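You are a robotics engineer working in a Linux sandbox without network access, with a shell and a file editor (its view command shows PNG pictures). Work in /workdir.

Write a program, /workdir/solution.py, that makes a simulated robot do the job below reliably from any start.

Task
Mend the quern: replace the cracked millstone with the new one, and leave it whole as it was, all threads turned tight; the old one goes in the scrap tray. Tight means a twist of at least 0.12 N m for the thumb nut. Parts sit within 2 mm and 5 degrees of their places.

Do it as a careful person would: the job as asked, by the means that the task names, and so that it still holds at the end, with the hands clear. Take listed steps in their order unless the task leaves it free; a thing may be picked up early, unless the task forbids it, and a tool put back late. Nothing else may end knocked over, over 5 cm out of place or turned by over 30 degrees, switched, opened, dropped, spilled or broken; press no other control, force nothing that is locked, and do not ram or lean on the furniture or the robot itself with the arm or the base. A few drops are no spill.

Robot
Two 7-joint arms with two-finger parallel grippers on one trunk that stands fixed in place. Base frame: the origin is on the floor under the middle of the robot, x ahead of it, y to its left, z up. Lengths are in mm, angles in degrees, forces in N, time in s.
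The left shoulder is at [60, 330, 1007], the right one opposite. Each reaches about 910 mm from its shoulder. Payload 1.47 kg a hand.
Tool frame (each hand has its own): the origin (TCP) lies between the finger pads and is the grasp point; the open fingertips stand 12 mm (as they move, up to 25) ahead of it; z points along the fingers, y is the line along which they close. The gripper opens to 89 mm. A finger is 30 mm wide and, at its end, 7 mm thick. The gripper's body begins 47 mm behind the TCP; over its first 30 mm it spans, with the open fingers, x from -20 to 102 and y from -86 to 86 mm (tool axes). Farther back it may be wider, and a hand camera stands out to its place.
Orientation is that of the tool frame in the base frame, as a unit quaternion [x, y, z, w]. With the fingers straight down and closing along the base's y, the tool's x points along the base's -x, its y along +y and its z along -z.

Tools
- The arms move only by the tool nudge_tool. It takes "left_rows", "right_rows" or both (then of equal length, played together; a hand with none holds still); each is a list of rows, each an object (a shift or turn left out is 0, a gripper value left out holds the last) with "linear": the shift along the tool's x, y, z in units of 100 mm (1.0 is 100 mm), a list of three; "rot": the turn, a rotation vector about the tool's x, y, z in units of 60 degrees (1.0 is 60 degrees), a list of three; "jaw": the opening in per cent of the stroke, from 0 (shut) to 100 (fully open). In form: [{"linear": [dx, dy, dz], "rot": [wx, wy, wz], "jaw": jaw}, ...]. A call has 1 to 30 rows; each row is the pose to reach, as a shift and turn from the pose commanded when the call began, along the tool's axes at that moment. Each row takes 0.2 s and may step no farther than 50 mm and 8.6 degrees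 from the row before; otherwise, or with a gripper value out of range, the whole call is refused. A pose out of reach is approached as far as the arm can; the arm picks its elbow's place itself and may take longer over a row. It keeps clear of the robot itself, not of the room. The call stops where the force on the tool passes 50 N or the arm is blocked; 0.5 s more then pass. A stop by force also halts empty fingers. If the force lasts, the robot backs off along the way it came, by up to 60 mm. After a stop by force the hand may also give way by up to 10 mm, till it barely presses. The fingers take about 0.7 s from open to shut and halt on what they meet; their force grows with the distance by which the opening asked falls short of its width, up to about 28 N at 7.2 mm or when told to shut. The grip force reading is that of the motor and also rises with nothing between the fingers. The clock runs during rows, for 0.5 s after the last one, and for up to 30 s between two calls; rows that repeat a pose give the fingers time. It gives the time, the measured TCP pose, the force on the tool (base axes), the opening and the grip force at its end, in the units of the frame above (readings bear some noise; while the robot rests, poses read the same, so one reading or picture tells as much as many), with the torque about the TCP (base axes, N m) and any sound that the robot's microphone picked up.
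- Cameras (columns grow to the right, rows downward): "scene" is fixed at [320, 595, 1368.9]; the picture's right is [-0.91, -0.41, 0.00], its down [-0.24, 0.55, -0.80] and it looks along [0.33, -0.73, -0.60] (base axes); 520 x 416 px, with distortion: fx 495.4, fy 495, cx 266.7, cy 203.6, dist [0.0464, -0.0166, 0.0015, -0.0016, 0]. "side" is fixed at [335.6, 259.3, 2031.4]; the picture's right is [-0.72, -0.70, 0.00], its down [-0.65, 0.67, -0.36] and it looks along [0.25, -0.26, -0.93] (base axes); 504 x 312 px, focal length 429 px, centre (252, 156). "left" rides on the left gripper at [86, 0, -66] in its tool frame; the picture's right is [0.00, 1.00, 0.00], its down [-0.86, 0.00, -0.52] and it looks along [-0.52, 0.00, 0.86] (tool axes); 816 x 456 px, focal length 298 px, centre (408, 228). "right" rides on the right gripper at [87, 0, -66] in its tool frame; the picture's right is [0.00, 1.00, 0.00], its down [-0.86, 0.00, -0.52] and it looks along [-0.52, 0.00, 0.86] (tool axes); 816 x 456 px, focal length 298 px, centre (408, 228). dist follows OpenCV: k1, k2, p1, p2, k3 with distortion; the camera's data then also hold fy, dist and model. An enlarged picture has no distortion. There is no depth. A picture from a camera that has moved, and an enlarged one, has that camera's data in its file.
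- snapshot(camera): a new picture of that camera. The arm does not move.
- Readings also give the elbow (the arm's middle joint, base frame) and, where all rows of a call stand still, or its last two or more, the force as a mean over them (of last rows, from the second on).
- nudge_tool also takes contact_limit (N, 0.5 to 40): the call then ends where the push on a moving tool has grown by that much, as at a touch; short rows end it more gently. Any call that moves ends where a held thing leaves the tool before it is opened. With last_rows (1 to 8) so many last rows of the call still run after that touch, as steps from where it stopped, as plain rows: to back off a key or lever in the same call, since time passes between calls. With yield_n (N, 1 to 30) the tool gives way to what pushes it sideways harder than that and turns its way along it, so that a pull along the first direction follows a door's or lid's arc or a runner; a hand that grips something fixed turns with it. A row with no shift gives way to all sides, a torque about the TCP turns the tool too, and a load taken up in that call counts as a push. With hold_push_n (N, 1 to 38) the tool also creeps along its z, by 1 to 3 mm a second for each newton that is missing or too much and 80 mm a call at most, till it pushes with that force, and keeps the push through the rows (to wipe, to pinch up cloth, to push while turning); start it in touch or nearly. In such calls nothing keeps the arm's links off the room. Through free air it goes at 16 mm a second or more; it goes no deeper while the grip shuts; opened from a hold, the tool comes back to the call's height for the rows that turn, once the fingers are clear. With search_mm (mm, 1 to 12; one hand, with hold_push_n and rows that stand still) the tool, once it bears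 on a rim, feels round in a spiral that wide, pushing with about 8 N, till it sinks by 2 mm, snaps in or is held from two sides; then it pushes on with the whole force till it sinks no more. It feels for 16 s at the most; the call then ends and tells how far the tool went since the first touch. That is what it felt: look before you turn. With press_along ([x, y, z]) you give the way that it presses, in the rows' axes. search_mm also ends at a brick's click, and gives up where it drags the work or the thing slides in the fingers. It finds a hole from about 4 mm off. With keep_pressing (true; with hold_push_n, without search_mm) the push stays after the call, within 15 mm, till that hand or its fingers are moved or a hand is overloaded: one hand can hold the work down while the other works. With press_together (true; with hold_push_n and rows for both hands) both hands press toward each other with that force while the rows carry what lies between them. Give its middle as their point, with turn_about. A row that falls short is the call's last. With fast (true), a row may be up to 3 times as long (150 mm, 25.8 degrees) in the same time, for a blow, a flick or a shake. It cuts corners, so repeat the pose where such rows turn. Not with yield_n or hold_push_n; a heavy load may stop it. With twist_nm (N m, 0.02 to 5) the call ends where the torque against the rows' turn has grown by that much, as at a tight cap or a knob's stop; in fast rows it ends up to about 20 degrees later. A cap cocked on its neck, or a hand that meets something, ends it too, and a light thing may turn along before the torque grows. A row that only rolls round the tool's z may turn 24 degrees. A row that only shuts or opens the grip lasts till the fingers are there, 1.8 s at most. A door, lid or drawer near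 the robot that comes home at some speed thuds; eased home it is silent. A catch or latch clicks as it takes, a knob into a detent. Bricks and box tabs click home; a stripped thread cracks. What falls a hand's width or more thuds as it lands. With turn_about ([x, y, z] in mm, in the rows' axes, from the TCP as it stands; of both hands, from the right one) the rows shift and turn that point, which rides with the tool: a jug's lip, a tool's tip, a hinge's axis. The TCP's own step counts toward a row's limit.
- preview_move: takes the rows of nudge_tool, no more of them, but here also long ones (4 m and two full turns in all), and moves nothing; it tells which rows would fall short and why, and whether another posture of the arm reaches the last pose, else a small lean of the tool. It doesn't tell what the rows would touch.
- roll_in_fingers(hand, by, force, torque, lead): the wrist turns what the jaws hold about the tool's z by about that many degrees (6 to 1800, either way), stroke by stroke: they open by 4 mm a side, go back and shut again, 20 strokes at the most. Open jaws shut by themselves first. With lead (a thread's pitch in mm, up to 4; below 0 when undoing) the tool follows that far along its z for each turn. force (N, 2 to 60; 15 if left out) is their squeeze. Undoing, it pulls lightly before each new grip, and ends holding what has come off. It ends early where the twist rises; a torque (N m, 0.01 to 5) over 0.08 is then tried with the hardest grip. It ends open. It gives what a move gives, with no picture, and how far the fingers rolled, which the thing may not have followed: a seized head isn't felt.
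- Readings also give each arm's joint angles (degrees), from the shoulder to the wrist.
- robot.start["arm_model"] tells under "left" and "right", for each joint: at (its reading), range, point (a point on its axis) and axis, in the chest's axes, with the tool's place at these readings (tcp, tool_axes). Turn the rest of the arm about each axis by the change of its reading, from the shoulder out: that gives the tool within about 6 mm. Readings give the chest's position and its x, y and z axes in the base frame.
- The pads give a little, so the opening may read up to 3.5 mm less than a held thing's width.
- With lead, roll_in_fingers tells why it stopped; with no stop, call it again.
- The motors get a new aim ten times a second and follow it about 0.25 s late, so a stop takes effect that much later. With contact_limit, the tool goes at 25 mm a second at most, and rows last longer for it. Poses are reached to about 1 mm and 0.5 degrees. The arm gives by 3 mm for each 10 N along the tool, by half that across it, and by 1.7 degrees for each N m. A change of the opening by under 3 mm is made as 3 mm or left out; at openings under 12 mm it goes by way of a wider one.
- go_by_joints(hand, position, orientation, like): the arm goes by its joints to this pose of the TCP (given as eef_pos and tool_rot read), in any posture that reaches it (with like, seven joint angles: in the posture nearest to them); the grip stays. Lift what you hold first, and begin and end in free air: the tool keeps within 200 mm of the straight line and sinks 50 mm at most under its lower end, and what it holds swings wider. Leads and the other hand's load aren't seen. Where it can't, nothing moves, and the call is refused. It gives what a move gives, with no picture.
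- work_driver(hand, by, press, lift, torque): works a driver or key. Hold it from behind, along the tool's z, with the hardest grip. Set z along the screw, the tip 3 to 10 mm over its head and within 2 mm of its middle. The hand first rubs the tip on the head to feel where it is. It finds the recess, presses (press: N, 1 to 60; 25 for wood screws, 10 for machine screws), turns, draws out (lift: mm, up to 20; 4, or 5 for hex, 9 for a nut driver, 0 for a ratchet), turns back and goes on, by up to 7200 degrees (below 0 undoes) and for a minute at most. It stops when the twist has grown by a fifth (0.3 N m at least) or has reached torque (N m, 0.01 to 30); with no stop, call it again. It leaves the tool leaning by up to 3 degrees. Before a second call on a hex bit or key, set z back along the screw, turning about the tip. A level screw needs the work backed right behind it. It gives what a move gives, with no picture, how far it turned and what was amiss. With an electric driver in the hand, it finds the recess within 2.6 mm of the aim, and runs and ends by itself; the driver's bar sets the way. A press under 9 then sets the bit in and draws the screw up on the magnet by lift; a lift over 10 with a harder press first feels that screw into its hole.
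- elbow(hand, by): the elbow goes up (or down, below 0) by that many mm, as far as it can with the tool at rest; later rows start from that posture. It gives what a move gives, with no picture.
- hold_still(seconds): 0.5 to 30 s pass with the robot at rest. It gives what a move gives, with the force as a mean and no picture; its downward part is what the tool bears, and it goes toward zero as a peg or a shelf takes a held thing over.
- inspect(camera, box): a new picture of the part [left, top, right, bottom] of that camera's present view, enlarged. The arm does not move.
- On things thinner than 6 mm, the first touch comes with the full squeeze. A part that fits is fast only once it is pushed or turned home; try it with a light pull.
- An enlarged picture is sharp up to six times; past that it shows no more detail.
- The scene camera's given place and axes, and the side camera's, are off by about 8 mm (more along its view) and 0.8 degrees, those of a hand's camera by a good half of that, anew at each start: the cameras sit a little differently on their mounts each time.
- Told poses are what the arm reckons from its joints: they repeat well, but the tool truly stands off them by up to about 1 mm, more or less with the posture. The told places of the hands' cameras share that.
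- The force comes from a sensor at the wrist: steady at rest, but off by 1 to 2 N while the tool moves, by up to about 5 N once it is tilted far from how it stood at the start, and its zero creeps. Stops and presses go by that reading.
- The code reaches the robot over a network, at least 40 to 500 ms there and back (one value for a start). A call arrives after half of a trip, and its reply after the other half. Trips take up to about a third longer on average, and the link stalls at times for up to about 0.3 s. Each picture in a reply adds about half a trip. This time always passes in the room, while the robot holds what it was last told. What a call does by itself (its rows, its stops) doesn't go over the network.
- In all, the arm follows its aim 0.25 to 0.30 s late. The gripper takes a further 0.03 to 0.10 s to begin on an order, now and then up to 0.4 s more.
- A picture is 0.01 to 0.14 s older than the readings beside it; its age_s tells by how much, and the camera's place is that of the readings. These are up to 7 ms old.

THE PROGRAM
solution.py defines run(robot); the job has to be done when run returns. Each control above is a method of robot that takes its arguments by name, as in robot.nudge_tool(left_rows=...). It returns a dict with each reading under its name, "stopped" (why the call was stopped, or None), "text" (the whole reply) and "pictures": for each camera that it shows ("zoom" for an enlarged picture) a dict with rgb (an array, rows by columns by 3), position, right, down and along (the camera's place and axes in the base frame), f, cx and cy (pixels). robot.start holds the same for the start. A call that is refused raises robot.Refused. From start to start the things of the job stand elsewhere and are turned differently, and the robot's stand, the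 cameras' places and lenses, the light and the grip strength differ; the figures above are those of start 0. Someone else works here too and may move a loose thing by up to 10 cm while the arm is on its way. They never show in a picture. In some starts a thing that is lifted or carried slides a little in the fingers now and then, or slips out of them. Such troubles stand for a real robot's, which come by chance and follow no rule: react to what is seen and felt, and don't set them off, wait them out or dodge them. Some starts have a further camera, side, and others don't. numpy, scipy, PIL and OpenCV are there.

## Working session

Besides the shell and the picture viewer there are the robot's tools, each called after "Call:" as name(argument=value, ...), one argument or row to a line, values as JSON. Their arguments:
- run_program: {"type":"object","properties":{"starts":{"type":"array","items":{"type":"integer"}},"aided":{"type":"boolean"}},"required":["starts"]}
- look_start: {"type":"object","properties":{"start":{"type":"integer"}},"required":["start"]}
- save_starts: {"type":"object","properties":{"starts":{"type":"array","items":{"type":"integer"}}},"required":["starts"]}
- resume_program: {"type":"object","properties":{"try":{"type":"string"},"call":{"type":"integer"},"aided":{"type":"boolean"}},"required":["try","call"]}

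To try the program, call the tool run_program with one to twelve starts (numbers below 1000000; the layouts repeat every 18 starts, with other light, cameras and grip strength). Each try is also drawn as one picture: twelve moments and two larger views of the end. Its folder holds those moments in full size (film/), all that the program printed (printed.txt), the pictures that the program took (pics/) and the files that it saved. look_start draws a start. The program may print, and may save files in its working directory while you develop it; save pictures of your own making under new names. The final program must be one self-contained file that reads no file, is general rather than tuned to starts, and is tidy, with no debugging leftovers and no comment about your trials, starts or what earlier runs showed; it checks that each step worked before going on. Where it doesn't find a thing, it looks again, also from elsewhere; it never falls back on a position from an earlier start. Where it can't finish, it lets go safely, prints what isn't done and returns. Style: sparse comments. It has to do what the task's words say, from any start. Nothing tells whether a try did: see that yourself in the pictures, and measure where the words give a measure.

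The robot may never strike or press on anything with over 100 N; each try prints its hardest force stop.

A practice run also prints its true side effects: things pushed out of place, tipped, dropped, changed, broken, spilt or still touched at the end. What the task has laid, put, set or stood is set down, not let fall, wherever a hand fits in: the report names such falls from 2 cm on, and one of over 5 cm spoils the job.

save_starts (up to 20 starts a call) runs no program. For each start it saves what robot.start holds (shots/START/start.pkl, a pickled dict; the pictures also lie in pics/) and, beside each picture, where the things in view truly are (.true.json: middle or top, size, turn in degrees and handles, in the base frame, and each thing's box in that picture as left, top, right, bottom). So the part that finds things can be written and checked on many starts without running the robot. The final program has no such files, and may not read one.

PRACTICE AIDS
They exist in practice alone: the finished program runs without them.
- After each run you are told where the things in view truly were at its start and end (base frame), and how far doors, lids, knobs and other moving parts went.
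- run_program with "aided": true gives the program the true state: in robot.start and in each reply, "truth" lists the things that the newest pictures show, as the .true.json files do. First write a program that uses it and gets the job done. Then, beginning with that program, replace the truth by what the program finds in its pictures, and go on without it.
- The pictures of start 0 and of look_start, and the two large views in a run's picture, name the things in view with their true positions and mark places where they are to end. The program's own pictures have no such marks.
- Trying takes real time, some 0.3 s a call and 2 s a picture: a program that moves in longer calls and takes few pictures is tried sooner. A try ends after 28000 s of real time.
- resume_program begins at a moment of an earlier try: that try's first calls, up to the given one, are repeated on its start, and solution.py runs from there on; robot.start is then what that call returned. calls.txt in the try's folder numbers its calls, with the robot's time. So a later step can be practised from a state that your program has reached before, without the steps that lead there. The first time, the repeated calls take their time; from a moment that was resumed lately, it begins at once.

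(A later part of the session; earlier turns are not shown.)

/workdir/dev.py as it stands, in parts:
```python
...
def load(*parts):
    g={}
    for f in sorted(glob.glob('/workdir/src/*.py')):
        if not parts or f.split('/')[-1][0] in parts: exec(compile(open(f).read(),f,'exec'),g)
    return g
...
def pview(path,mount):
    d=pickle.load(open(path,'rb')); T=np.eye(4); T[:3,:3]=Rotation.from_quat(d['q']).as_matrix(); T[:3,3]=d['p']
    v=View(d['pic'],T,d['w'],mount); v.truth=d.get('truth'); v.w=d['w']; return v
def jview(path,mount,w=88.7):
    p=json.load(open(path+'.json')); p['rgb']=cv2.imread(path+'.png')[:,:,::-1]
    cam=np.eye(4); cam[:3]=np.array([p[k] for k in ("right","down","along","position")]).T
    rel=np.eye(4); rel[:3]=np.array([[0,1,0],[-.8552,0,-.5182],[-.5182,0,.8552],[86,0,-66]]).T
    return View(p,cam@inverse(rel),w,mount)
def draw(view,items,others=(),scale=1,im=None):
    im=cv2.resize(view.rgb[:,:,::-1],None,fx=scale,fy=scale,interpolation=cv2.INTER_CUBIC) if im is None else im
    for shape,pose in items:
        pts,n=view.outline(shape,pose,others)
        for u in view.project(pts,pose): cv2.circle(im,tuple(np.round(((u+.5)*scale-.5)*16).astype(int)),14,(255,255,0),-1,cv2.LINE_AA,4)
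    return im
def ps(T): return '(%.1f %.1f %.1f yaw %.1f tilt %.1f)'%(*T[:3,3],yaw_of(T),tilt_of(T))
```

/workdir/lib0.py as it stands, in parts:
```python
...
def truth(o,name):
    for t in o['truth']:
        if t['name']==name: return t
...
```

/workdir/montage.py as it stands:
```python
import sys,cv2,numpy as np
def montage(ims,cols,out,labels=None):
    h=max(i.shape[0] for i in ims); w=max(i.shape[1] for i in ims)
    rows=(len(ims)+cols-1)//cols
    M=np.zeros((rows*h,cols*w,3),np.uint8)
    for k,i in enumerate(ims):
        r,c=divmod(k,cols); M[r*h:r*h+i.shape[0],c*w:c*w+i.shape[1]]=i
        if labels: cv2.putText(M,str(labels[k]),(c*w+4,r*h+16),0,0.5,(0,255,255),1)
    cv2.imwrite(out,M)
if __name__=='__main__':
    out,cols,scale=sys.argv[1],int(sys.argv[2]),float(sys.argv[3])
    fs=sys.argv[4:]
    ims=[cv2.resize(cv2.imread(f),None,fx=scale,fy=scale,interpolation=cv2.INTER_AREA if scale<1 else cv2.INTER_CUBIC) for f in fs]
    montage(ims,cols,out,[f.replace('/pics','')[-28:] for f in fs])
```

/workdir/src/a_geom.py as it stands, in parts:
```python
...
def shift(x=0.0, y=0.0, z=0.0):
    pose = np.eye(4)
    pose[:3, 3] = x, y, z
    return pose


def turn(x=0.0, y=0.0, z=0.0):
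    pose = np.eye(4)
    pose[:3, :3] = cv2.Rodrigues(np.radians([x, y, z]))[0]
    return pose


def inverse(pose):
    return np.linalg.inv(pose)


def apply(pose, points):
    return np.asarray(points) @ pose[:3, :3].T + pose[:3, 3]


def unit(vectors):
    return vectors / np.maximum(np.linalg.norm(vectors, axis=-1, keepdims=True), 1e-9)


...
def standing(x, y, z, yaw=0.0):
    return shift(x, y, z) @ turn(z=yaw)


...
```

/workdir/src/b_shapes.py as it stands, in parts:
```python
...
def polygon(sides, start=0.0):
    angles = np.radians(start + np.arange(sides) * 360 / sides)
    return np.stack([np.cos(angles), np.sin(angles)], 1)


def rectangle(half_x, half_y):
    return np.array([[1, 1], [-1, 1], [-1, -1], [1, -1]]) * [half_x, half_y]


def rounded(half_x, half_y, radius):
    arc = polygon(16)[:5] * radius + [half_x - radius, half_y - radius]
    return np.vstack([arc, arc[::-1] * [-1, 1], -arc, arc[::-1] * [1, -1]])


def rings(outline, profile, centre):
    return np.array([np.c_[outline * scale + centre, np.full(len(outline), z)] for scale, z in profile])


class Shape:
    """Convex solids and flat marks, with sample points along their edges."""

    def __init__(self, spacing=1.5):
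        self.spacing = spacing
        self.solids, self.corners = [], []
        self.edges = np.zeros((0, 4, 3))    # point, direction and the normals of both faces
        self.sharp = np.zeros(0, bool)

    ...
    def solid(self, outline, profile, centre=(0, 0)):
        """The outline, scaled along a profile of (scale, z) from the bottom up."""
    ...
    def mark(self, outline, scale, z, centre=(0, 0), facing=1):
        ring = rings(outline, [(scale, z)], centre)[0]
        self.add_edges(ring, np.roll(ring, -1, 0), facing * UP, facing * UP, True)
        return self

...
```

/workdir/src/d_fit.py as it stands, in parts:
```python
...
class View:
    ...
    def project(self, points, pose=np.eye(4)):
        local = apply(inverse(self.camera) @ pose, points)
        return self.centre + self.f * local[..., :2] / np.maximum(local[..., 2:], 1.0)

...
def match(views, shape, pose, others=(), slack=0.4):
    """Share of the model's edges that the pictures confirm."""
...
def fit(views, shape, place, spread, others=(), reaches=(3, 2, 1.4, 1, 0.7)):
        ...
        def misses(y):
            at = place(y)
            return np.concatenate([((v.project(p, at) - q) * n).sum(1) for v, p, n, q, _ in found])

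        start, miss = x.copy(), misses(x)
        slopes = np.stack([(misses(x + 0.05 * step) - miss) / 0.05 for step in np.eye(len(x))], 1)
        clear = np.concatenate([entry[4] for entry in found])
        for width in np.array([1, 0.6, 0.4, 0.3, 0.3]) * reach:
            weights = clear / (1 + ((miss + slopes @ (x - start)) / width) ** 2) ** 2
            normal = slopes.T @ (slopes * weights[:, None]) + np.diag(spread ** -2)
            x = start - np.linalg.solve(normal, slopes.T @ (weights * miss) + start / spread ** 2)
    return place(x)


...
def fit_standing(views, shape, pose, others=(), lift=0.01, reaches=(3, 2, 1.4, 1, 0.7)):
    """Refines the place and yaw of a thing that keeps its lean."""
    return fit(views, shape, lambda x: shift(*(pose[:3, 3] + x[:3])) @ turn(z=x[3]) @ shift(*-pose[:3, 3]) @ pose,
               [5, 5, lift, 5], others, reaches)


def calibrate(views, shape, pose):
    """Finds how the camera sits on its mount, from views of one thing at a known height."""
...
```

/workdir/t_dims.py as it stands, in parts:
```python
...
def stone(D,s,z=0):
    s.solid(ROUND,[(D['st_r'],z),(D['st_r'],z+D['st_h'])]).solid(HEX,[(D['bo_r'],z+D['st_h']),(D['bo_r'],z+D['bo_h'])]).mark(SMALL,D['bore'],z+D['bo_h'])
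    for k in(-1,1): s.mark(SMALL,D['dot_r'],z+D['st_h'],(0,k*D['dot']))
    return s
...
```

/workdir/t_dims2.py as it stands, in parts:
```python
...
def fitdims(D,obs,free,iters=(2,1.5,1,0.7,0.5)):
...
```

View /workdir/v/b.png

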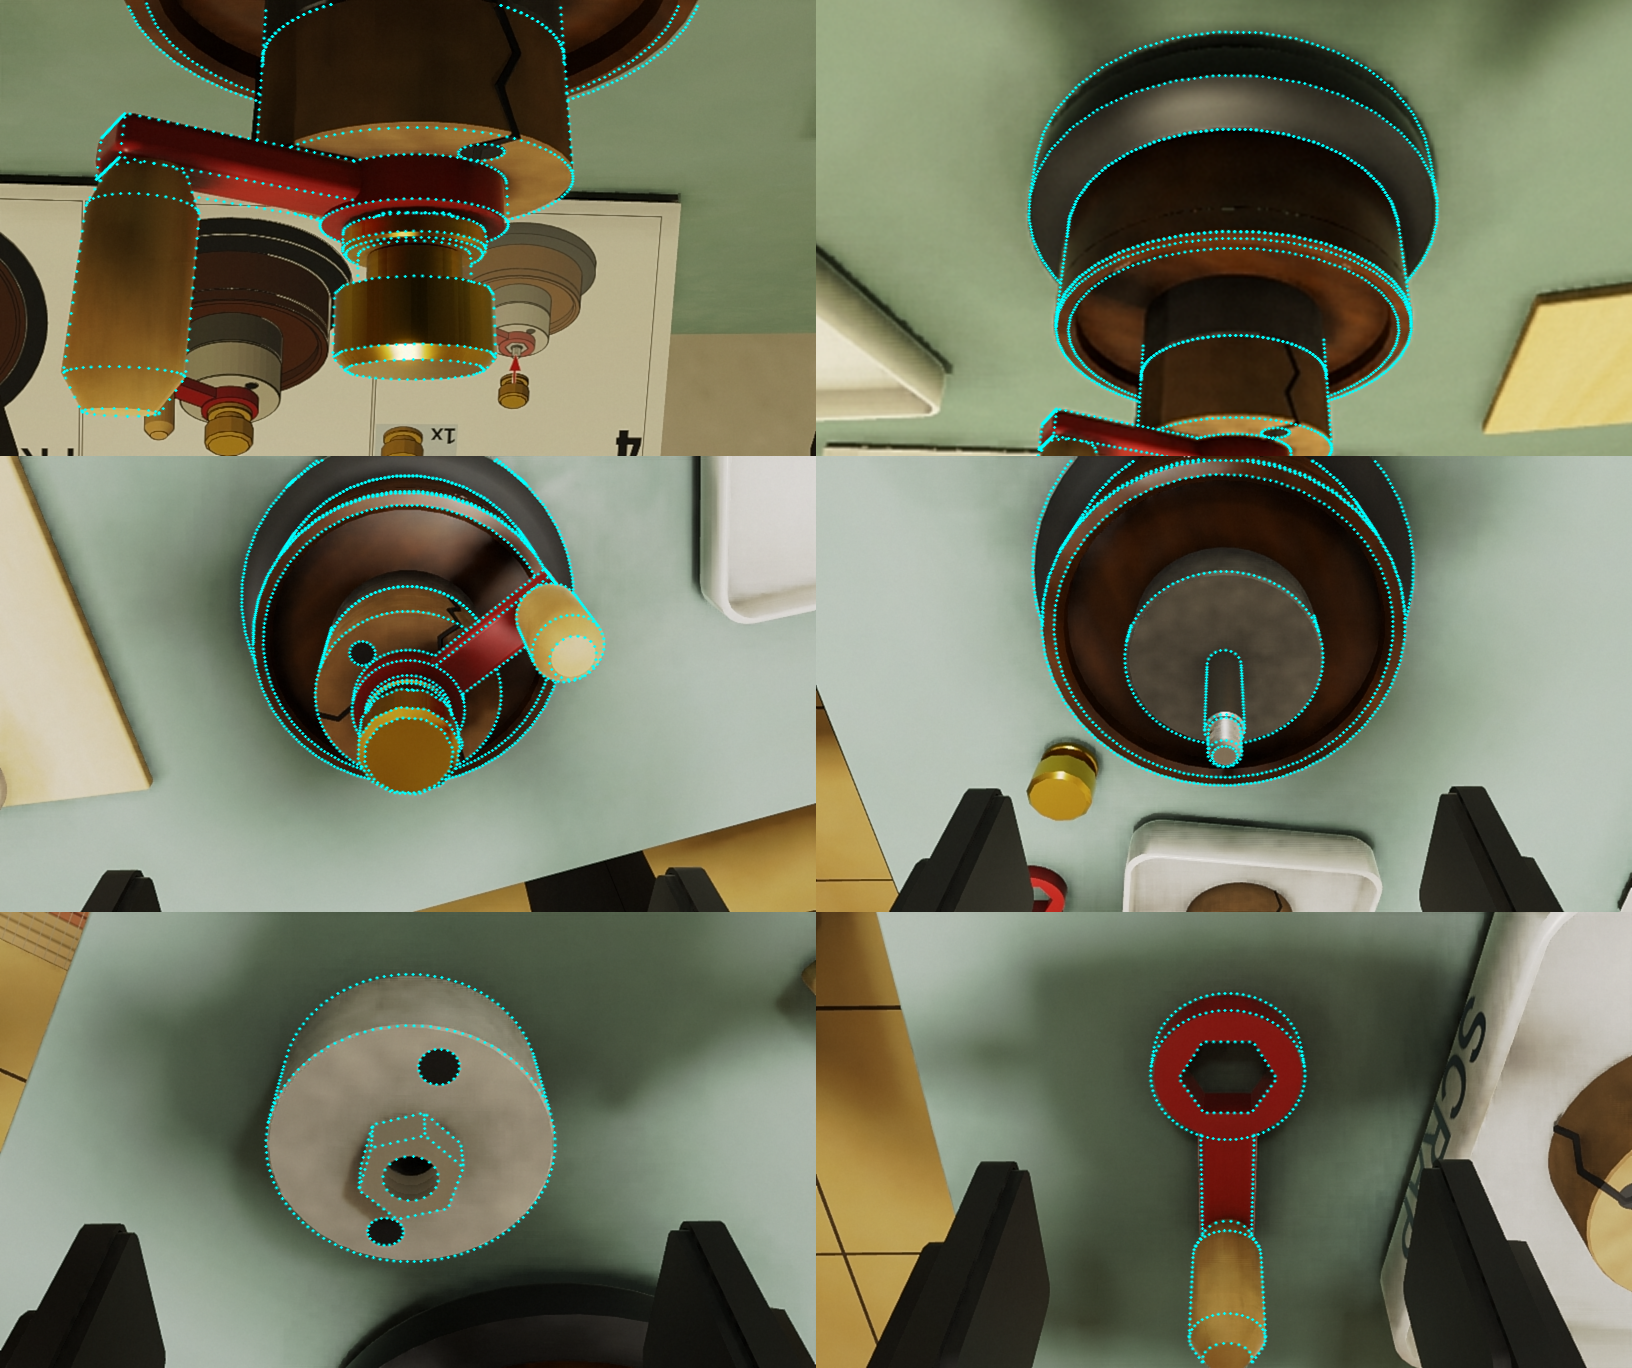

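```bash
cd /workdir; cat > src/c_parts.py <<'E'
BED_TOP, STONE_TOP, SHOULDER, SPINDLE_TOP, NUT_TOP = 66.0, 90.0, 99.0, 109.0, 123.0
HANDLE_X = 49.5


def base_shape(shape):
    shape.solid(ROUND, [(68, 0), (68, 16), (55.7, 20)]).solid(ROUND, [(55.7, 20), (55.7, 55)]).mark(ROUND, 51.8, 55)
    shape.solid(ROUND, [(29, 46), (29, BED_TOP)]).solid(SMALL, [(5, BED_TOP), (5, SHOULDER)])
    return shape.solid(SMALL, [(4, SHOULDER), (4, SPINDLE_TOP - 1), (3, SPINDLE_TOP)])


def stone_shape(shape, z=0.0):
    shape.solid(ROUND, [(29, z), (29, z + 24)]).solid(HEX, [(10.4, z + 24), (10.4, z + 32)])
    shape.mark(SMALL, 5.4, z + 32).mark(SMALL, 5.4, z, facing=-1)
    return shape.mark(SMALL, 3.9, z + 24, (0, 21)).mark(SMALL, 3.9, z + 24, (0, -21))


def crank_shape(shape, z=0.0):
    shape.solid(ROUND, [(17, z), (17, z + 8)]).mark(HEX, 10.77, z + 8).mark(HEX, 10.77, z, facing=-1)
    shape.solid(rectangle(20.8, 6.3), [(1, z), (1, z + 7)], (34.8, 0))
    return shape.solid(SMALL, [(6.3, z + 7), (8.5, z + 12.7), (8.5, z + 37.4), (5.4, z + 42.5)], (HANDLE_X, 0))


def nut_shape(shape, z=0.0):
    shape.solid(SMALL, [(13, z), (13, z + 3.1), (12.3, z + 4)]).solid(SMALL, [(10, z + 4), (10, z + 11)])
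    return shape.solid(polygon(12), [(14, z + 11), (14, z + 22), (12, z + 24)]).mark(SMALL, 4.2, z, facing=-1)


BASE = base_shape(Shape())
WITH_STONE = stone_shape(base_shape(Shape()), BED_TOP)
WITH_CRANK = crank_shape(stone_shape(base_shape(Shape()), BED_TOP), STONE_TOP)
WHOLE = nut_shape(crank_shape(stone_shape(base_shape(Shape()), BED_TOP), STONE_TOP), SHOULDER)
STONE, CRANK, NUT = stone_shape(Shape()), crank_shape(Shape()), nut_shape(Shape(1.0))
TRAY = Shape(12).solid(rounded(65, 60, 14), [(0.97, 0), (1, 26)]).mark(rounded(61.5, 56.5, 11), 1, 26)


def fingertip(opening):
    """How far the fingertips stand ahead of the TCP."""
    return np.sqrt(55 ** 2 - (opening / 2 - 8.9) ** 2) - 30


def finger_shape(opening):
    """The room that the fingers take up in a picture."""
    shape, tip = Shape(spacing=50), fingertip(opening)
    for side in (-1, 1):
        shape.solid(rectangle(16.5, 4.5), [(1, tip - 40), (1, tip + 1)], (0, side * (opening / 2 + 4)))
        shape.solid(rectangle(16.5, 7.5), [(1, tip - 70), (1, tip - 18)], (0, side * (opening / 2 + 7)))
        shape.solid(rectangle(20, 18), [(1, tip - 90), (1, tip - 44)], (0, side * (opening / 2 + 18)))
    return shape


E
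cat > t_hand.py <<'E'
from dev import *
def fit_held(view,shape,grip,mid):
    # grip: part pose in tool frame
    c=apply(grip,mid)
    def at(x,g): return view.tool@shift(*(c+x[:3]))@turn(*x[3:5])@shift(*-c)@g@turn(z=x[5])
    return fit([view],shape,lambda x:at(x,grip),[4,.5,3,1.5,6,8],reaches=(3,2,1.4,1,.7,.5))
ims=[]
for s,q,yaw in((1,(573,54),-69),(2,(685,-100),-68)):
    m=np.zeros(6); vs=[pview(f'runs/006_start{s}/cal{k}.pkl',m) for k in range(4)]
    T=calibrate(vs,WHOLE,standing(q[0]-5,q[1]+5,740,yaw+3)); print(s,ps(T),m.round(2),match(vs,WHOLE,T))
    for tag,S,name,h in(('nut_held',NUT,'thumb nut',12),('nut_held2',NUT,'thumb nut',12),('nut_on',NUT,'thumb nut',12),('crank_held',CRANK,'quern crank',21.5),('crank_held2',CRANK,'quern crank',21.5),('crank_in',CRANK,'quern crank',21.5),('old_held',STONE,'cracked millstone',16),('new_held',STONE,'new millstone',16)):
        try: v=pview(f'runs/006_start{s}/{tag}.pkl',m)
        except FileNotFoundError: continue
        t=v.truth[name]; P=standing(*t['centre'],t['yaw'])@shift(-21.5 if S is CRANK else 0,0,-h)
        R=[fit_held(v,S,inverse(v.tool)@shift(*d)@P@turn(z=d[0]*2),[0,0,h]) for d in([0,0,0],[1.5,0,-1],[-1,1,1.5])]
        print(tag,'true',ps(P),*[ps(r) for r in R],round(match([v],S,R[0]),2))
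        im=draw(v,[(S,R[0])])
        for c in v.fingers[0].corners:
            cv2.polylines(im,[cv2.convexHull(v.project(c,v.tool).astype(np.int32))],True,(0,0,255))
        ims.append(cv2.resize(im,None,fx=.65,fy=.65,interpolation=cv2.INTER_AREA))
montage(ims[:9],3,'v/a.png')
E
python3 t_hand.py
```

```text
1 (573.4 54.2 740.0 yaw -69.1 tilt 0.0) [-0.05 -0.36 -7.59 -0.15  0.11  0.02] 0.6915082276799788
nut_held true (573.0 54.0 868.0 yaw -134.0 tilt 0.0) (573.4 54.0 867.7 yaw -134.5 tilt 1.8) (573.5 54.0 867.6 yaw -133.1 tilt 1.8) (572.8 54.4 867.8 yaw -134.1 tilt 1.7) 0.79
nut_held2 true (574.0 54.0 861.0 yaw -134.0 tilt 0.0) (574.1 54.3 860.7 yaw -133.6 tilt 0.8) (574.2 54.3 860.6 yaw -132.9 tilt 0.9) (573.8 54.5 860.9 yaw -133.9 tilt 0.7) 0.81
nut_on true (573.0 54.0 847.0 yaw -134.0 tilt 0.0) (572.9 54.0 846.7 yaw -133.5 tilt 0.3) (573.0 54.1 846.6 yaw -132.6 tilt 0.4) (572.7 54.2 846.8 yaw -133.8 tilt 0.3) 0.82
crank_held true (572.6 54.2 858.5 yaw -70.0 tilt 0.0) (573.1 52.9 857.2 yaw -69.5 tilt 0.4) (573.5 52.8 856.7 yaw -70.8 tilt 1.7) (571.9 54.8 859.5 yaw -69.2 tilt 0.6) 0.66
crank_held2 true (572.6 53.8 858.5 yaw -67.0 tilt 0.0) (572.9 53.4 857.7 yaw -66.4 tilt 0.1) (573.7 52.6 856.4 yaw -67.4 tilt 1.3) (571.9 55.0 859.5 yaw -66.0 tilt 1.0) 0.66
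crank_in true (573.6 53.8 836.5 yaw -67.0 tilt 0.0) (574.0 52.9 835.5 yaw -66.8 tilt 0.2) (574.1 53.3 835.7 yaw -67.9 tilt 1.4) (573.0 54.1 837.0 yaw -66.4 tilt 0.9) 0.7
old_held true (573.0 53.0 859.0 yaw -73.0 tilt 0.0) (572.8 53.7 858.9 yaw -72.9 tilt 0.6) (573.2 53.6 858.8 yaw -72.7 tilt 0.4) (572.8 53.6 858.9 yaw -73.0 tilt 0.6) 0.81
new_held true (573.0 54.0 860.0 yaw 112.0 tilt 0.0) (573.1 54.9 859.5 yaw 112.3 tilt 0.3) (573.3 54.6 859.3 yaw 112.6 tilt 0.2) (572.9 54.9 859.5 yaw 112.0 tilt 0.4) 0.79
2 (684.9 -99.1 740.0 yaw -68.1 tilt 0.0) [ 2.29 -4.47  4.15 -0.13 -0.18 -0.39] 0.6556307545950072
nut_held true (684.0 -101.0 867.0 yaw 25.0 tilt 0.0) (684.6 -99.7 867.9 yaw 24.5 tilt 0.9) (685.6 -100.1 867.0 yaw 25.7 tilt 0.8) (684.6 -99.3 868.0 yaw 24.5 tilt 1.6) 0.7
crank_held true (684.9 -100.1 858.5 yaw -68.0 tilt 0.0) (686.1 -100.7 857.0 yaw -66.4 tilt 1.3) (686.3 -99.9 857.7 yaw -67.2 tilt 1.3) (684.8 -99.0 858.9 yaw -67.2 tilt 2.4) 0.59
old_held true (685.0 -100.0 856.0 yaw -72.0 tilt 0.0) (685.2 -98.9 856.2 yaw -71.0 tilt 0.6) (685.3 -98.8 856.2 yaw -71.1 tilt 0.6) (685.1 -99.1 856.1 yaw -71.2 tilt 0.5) 0.78
```

View /workdir/v/a.png

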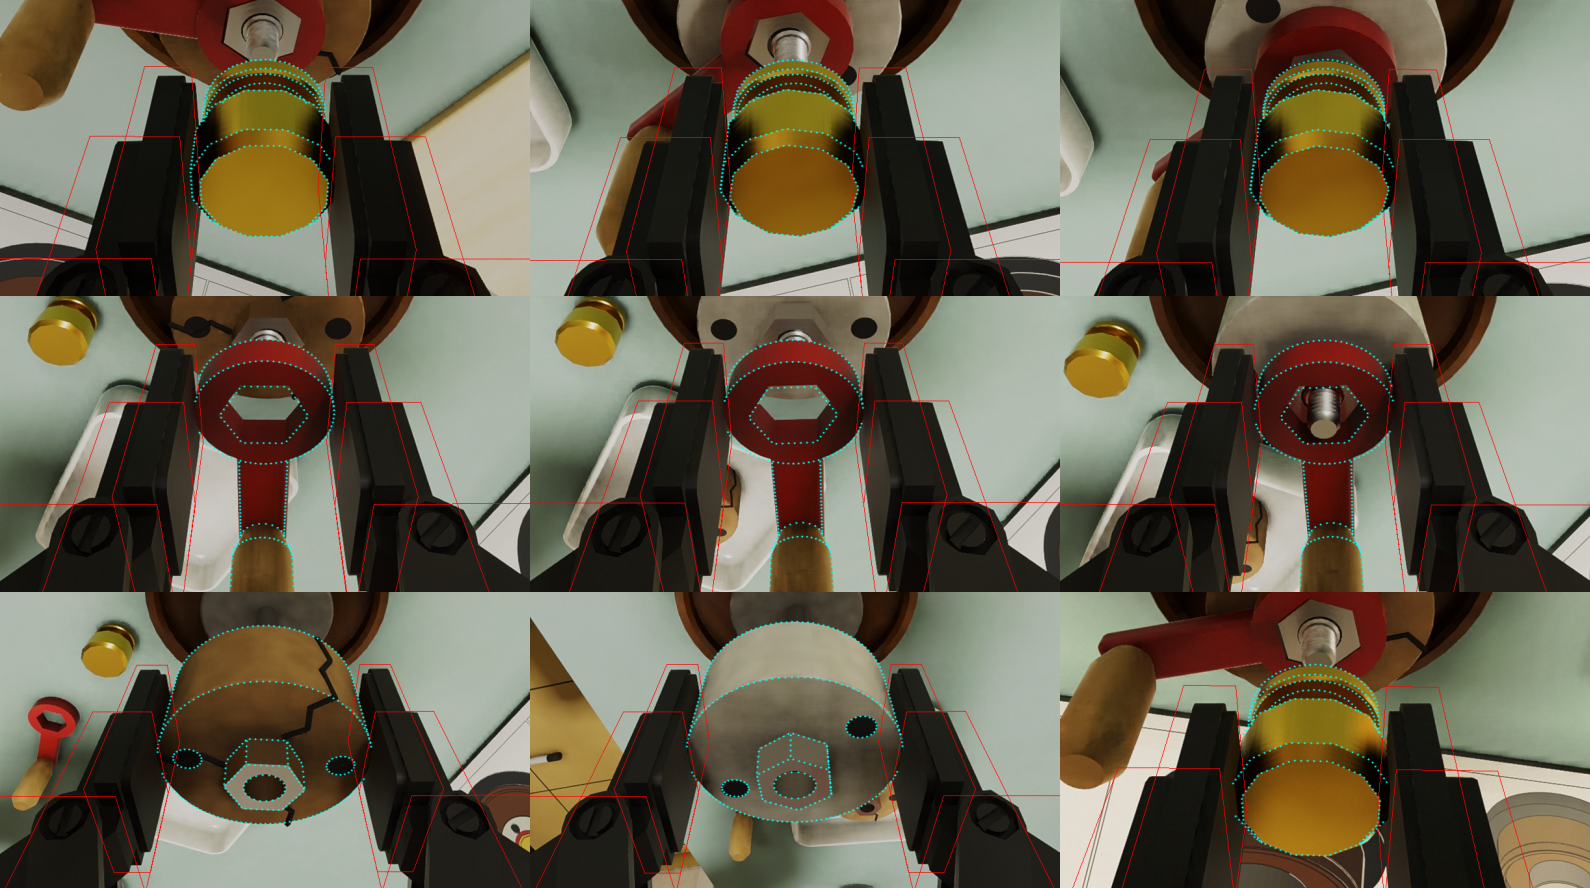

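```bash
cd /workdir; python3 - <<'E'
s=open('src/b_shapes.py').read()
i=s.index('class Shape'); 
s=s[:i]+'''def stretch(planes, points, eye, skin):
    """The shares of the ways from the points to the eye at which they enter and leave a convex body."""
    normals, offsets = planes
    room = offsets + skin - points @ normals.T
    rate = (eye - points) @ normals.T + 1e-9
    return np.where(rate < 0, room / rate, 0).max(1), np.where(rate > 0, room / rate, 1).min(1)


class Shape:
    """Convex solids, hollows in them and flat marks, with sample points along their edges."""

    def __init__(self, spacing=1.5):
        self.spacing = spacing
        self.solids, self.hollows, self.corners = [], {}, []
        self.edges = np.zeros((0, 4, 3))    # point, direction and the normals of both faces
        self.sharp = np.zeros(0, bool)

    def add_edges(self, starts, ends, normals_a, normals_b, sharp):
        lengths = np.linalg.norm(ends - starts, axis=1)
        counts = np.maximum(np.round(lengths / self.spacing), 1).astype(int)
        rows = np.stack(np.broadcast_arrays(starts, unit(ends - starts), normals_a, normals_b), 1).repeat(counts, 0)
        way = np.concatenate([(np.arange(count) + 0.5) * length / count for count, length in zip(counts, lengths)])
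        rows[:, 0] += way[:, None] * rows[:, 1]
        self.edges = np.vstack([self.edges, rows])
        self.sharp = np.r_[self.sharp, np.full(len(rows), sharp)]

    def add_walls(self, ring, facing, bottom):
        after = np.roll(ring, -1, 1)
        sides = unit(np.cross(after[:-1] - ring[:-1], ring[1:] - ring[:-1]))
        faces = [bottom * UP, *(facing * sides), UP]
        for k in range(len(ring)):
            self.add_edges(ring[k], after[k], faces[k], faces[k + 1], True)
        for k, side in enumerate(facing * sides):
            self.add_edges(ring[k], ring[k + 1], side, np.roll(side, 1, 0), ring.shape[1] <= 6)
        normals = np.vstack([-UP, UP, *sides])
        return normals, (normals * np.vstack([ring[0, 0], ring[-1, 0], *ring[:-1]])).sum(1)

    def solid(self, outline, profile, centre=(0, 0)):
        """The outline, scaled along a profile of (scale, z) from the bottom up."""
        ring = rings(outline, profile, centre)
        self.solids.append(self.add_walls(ring, 1, -1))
        self.corners.append(ring.reshape(-1, 3))
        return self

    def hollow(self, outline, profile, through=True):
        normals, offsets = self.add_walls(rings(outline, profile, (0, 0)), -1, -1 if through else 1)
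        offsets[:2] += 50 * through, 50
        self.hollows[len(self.solids) - 1] = normals, offsets
        return self

    def mark(self, outline, scale, z, centre=(0, 0), facing=1):
        ring = rings(outline, [(scale, z)], centre)[0]
        self.add_edges(ring, np.roll(ring, -1, 0), facing * UP, facing * UP, True)
        return self

    def hides(self, points, eye):
        hidden = np.zeros(len(points), bool)
        for k, planes in enumerate(self.solids):
            enter, leave = stretch(planes, points, eye, -0.2)
            hit = enter < leave
            if k in self.hollows:
                first, last = stretch(self.hollows[k], points, eye, 0.2)
                hit &= (first > enter) | (last < leave)
            hidden |= hit
        return hidden

    def seen_edges(self, eye):
        sight = eye - self.edges[:, 0]
        front_a = (self.edges[:, 2] * sight).sum(1) > 0
        front_b = (self.edges[:, 3] * sight).sum(1) > 0
        index = np.flatnonzero((front_a != front_b) | (self.sharp & front_a))
        return index[~self.hides(self.edges[index, 0], eye)]

    def depth(self, points):
        """About how far the points lie inside (below 0: outside)."""
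        def within(planes):
            return (planes[1] - points @ planes[0].T).min(1)
        return np.max([np.minimum(within(planes), -within(self.hollows[k])) if k in self.hollows else within(planes)
                       for k, planes in enumerate(self.solids)], 0)


ROUND, SMALL, HEX = polygon(40), polygon(20), polygon(6, 30)


'''
open('src/b_shapes.py','w').write(s)
s=open('src/c_parts.py').read()
s=s.replace(""".solid(ROUND, [(55.7, 20), (55.7, 55)]).mark(ROUND, 51.8, 55)
    shape.solid(ROUND, [(29, 46)""","""
    shape.solid(ROUND, [(55.7, 20), (55.7, 55)]).hollow(ROUND, [(51.8, 46), (51.8, 55)], through=False)
    shape.solid(ROUND, [(29, 46)""")
s=s.replace(".mark(HEX, 10.77, z + 8).mark(HEX, 10.77, z, facing=-1)",".hollow(HEX, [(10.77, z), (10.77, z + 8)])")
s=s.replace("TRAY = Shape(12).solid(rounded(65, 60, 14), [(0.97, 0), (1, 26)]).mark(rounded(61.5, 56.5, 11), 1, 26)",
"TRAY = Shape(3).solid(rounded(65, 60, 14), [(0.97, 0), (1, 26)]).hollow(rounded(62, 57, 11), [(0.97, 4), (1, 26)], through=False)")
s=s.replace("rectangle(16.5, 4.5), [(1, tip - 40), (1, tip + 1)], (0, side * (opening / 2 + 4))","rectangle(15.5, 3.5), [(1, tip - 40), (1, tip + 0.5)], (0, side * (opening / 2 + 4.3))")
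s=s.replace("rectangle(16.5, 7.5), [(1, tip - 70), (1, tip - 18)], (0, side * (opening / 2 + 7))","rectangle(15.5, 6), [(1, tip - 70), (1, tip - 18)], (0, side * (opening / 2 + 6.8))")
s=s.replace("rectangle(20, 18), [(1, tip - 90), (1, tip - 44)], (0, side * (opening / 2 + 18))","rectangle(19, 16), [(1, tip - 90), (1, tip - 41)], (0, side * (opening / 2 + 19))")
open('src/c_parts.py','w').write(s)
s=open('src/d_fit.py').read()
s=s.replace("weights = clear / (1 + ((miss + slopes @ (x - start)) / width) ** 2) ** 2","weights = clear / (1 + ((miss + slopes @ (x - start)) / width) ** 2) ** 2 / width ** 2")
open('src/d_fit.py','w').write(s)
E
python3 t_hand.py | cut -c1-200
```

```text
1 (573.4 54.2 740.0 yaw -68.9 tilt 0.0) [-0.41 -0.33 -7.56 -0.13  0.23 -0.17] 0.6744452214667175
nut_held true (573.0 54.0 868.0 yaw -134.0 tilt 0.0) (573.4 54.0 867.7 yaw -134.2 tilt 1.8) (573.5 54.0 867.6 yaw -134.0 tilt 1.8) (573.4 54.0 867.7 yaw -134.4 tilt 1.8) 0.79
nut_held2 true (574.0 54.0 861.0 yaw -134.0 tilt 0.0) (574.2 54.3 860.6 yaw -133.4 tilt 0.9) (574.2 54.3 860.6 yaw -133.4 tilt 0.9) (574.2 54.3 860.6 yaw -133.5 tilt 0.9) 0.81
nut_on true (573.0 54.0 847.0 yaw -134.0 tilt 0.0) (573.0 53.9 846.5 yaw -133.3 tilt 0.4) (573.0 53.9 846.5 yaw -133.3 tilt 0.4) (573.0 53.9 846.5 yaw -133.3 tilt 0.4) 0.81
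crank_held true (572.6 54.2 858.5 yaw -70.0 tilt 0.0) (573.6 52.0 856.1 yaw -69.3 tilt 1.3) (573.5 52.1 856.1 yaw -69.5 tilt 1.3) (573.6 52.1 856.1 yaw -69.2 tilt 1.4) 0.68
crank_held2 true (572.6 53.8 858.5 yaw -67.0 tilt 0.0) (573.8 51.9 855.7 yaw -66.4 tilt 1.0) (573.7 52.0 855.9 yaw -66.9 tilt 1.4) (573.9 51.9 855.7 yaw -66.3 tilt 1.1) 0.69
crank_in true (573.6 53.8 836.5 yaw -67.0 tilt 0.0) (574.3 52.3 834.8 yaw -66.3 tilt 0.9) (574.0 52.1 834.6 yaw -67.1 tilt 2.0) (574.3 52.5 834.9 yaw -66.2 tilt 1.3) 0.68
old_held true (573.0 53.0 859.0 yaw -73.0 tilt 0.0) (572.8 53.7 858.8 yaw -72.7 tilt 0.6) (572.8 53.7 858.8 yaw -72.7 tilt 0.6) (572.8 53.7 858.8 yaw -72.7 tilt 0.6) 0.81
new_held true (573.0 54.0 860.0 yaw 112.0 tilt 0.0) (573.1 54.8 859.4 yaw 112.5 tilt 0.3) (573.1 54.8 859.4 yaw 112.5 tilt 0.3) (573.1 54.8 859.4 yaw 112.5 tilt 0.3) 0.79
2 (684.9 -99.1 740.0 yaw -65.3 tilt 0.0) [-1.84 -4.53  4.15 -0.15  1.21 -2.7 ] 0.6450509358152356
nut_held true (684.0 -101.0 867.0 yaw 25.0 tilt 0.0) (684.7 -99.1 867.9 yaw 28.2 tilt 2.0) (684.7 -99.1 867.9 yaw 28.2 tilt 2.0) (684.7 -99.1 867.9 yaw 28.1 tilt 2.0) 0.8
crank_held true (684.9 -100.1 858.5 yaw -68.0 tilt 0.0) (686.7 -101.2 856.4 yaw -65.8 tilt 0.6) (686.7 -101.4 856.3 yaw -64.9 tilt 0.3) (686.7 -101.2 856.4 yaw -65.8 tilt 0.7) 0.68
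old_held true (685.0 -100.0 856.0 yaw -72.0 tilt 0.0) (685.2 -98.8 856.2 yaw -68.3 tilt 0.6) (685.2 -98.8 856.2 yaw -68.4 tilt 0.6) (685.2 -98.8 856.2 yaw -68.3 tilt 0.6) 0.79
```

```bash
cd /workdir; cat > t_c.py <<'E'
from dev import *
m=np.array([-0.05,-0.36,-7.57,-0.14,0.11,0.02])
v=pview('runs/006_start1/crank_held2.pkl',m)
P=standing(572.6,53.8,858.7,-66.7); T=fit_standing([v],CRANK,P,reaches=(1.5,1,.7,.5,.4)); print(ps(T))
v.rgb=(255*(v.rgb/255.)**.6).astype(np.uint8)
a=draw(v,[(CRANK,T)],scale=2)[100:,500:1150]
v=pview('runs/006_start1/crank_table.pkl',m); T=fit_standing([v],CRANK,standing(473.8,-115.1,740,-90.3)); print(ps(T))
v.rgb=(255*(v.rgb/255.)**.6).astype(np.uint8)
b=draw(v,[(CRANK,T)],scale=2)[100:,500:1150]
montage([a,b],2,'v/a.png')
E
python3 t_c.py
```

```text
(572.9 54.2 858.7 yaw -66.8 tilt 0.0)
(473.9 -115.1 740.0 yaw -90.3 tilt 0.0)
```

View /workdir/v/a.png

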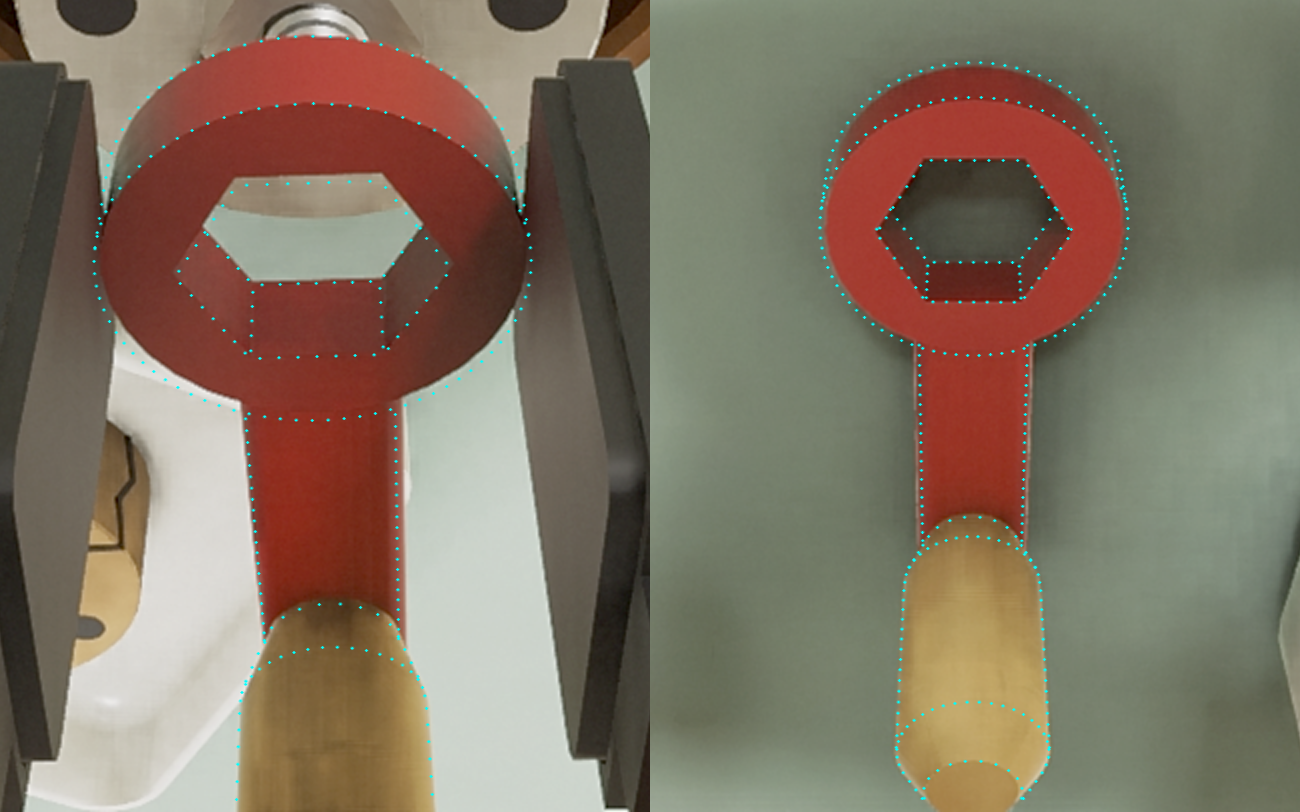

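```bash
cd /workdir; cat > t_dims4.py <<'E'
from t_dims2 import *
D,M=pickle.load(open('dims.pkl','rb')); D['hub_r']=16.5; D['arm_w']=7; D['arm_z']=0.0
def cr(D): 
    s=Shape(); s.solid(ROUND,[(D['hub_r'],0),(D['hub_r'],D['hub_h'])]).hollow(HEX,[(D['hole'],0),(D['hole'],D['hub_h'])]).solid(rectangle((D['arm_l']-14)/2,D['arm_w']),[(1,D['arm_z']),(1,D['arm_h'])],((D['arm_l']+14)/2,0))
    return s.solid(SMALL,[(D['h_r0'],D['arm_h']),(D['h_r'],D['h_z1']),(D['h_r'],D['h_z2']),(D['h_r2'],D['h_z3'])],(D['hx'],0))
m=np.array([-0.05,-0.36,-7.57,-0.14,0.11,0.02]); m0=M[0]
V=[(pview('runs/006_start1/crank_table.pkl',m),standing(473.8,-115.1,740,-90.3)),(pview('runs/006_start1/crank_held2.pkl',m),standing(572.9,54.2,858.7,-66.8)),
 (jview('runs/004_start0/pics/069_zoom',m0,71.3),standing(521,-219.5,740,-89)),(jview('runs/004_start0/pics/066_zoom',m0,33.9),standing(521,-219.5,740,-89)),
 (pview('runs/006_start1/nut_table.pkl',m),None),(pview('runs/006_start1/bare0.pkl',m),None)][:4]
for it in range(4):
    S=cr(D); obs=[(v,cr,fit_standing([v],S,P),()) for v,P in V]
    D=fitdims(D,obs,['hub_r','hub_h','hole','arm_w','arm_h','hx','h_r0','h_r','h_z1','h_z2','h_r2','h_z3'],(1,.7,.5))
    print([ps(o[2]) for o in obs],[round(match([o[0]],S,o[2]),2) for o in obs])
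print({k:round(float(D[k]),2) for k in ['hub_r','hub_h','hole','arm_w','arm_h','hx','h_r0','h_r','h_z1','h_z2','h_r2','h_z3']})
st=lambda D:stone(D,Shape()); v=pview('runs/006_start1/new_right.pkl',m); v2=pview('runs/006_start1/new_on.pkl',m)
obs=[(v,st,fit_standing([v],STONE,standing(478.6,139.9,740,-164.4)),()),(v2,st,fit_standing([v2],STONE,standing(573,54,806,111)),())]
D=fitdims(D,obs,['st_r','st_h','bo_r','bo_h','dot','dot_r']);print({k:round(float(D[k]),2) for k in ['st_r','st_h','bo_r','bo_h','dot','dot_r']})
E
python3 t_dims4.py | tail -3
```

```text
['(473.9 -115.1 740.0 yaw -90.4 tilt 0.0)', '(572.8 54.6 858.7 yaw -66.6 tilt 0.0)', '(521.3 -219.2 740.0 yaw -88.9 tilt 0.0)', '(521.0 -218.6 740.0 yaw -88.8 tilt 0.0)'] [0.8, 0.84, 0.86, 0.78]
{'hub_r': 16.52, 'hub_h': 7.89, 'hole': 10.88, 'arm_w': 6.59, 'arm_h': 6.85, 'hx': 49.07, 'h_r0': 6.06, 'h_r': 8.47, 'h_z1': 13.5, 'h_z2': 37.97, 'h_r2': 4.99, 'h_z3': 42.57}
{'st_r': 28.99, 'st_h': 23.84, 'bo_r': 10.44, 'bo_h': 32.01, 'dot': 21.01, 'dot_r': 3.91}
```

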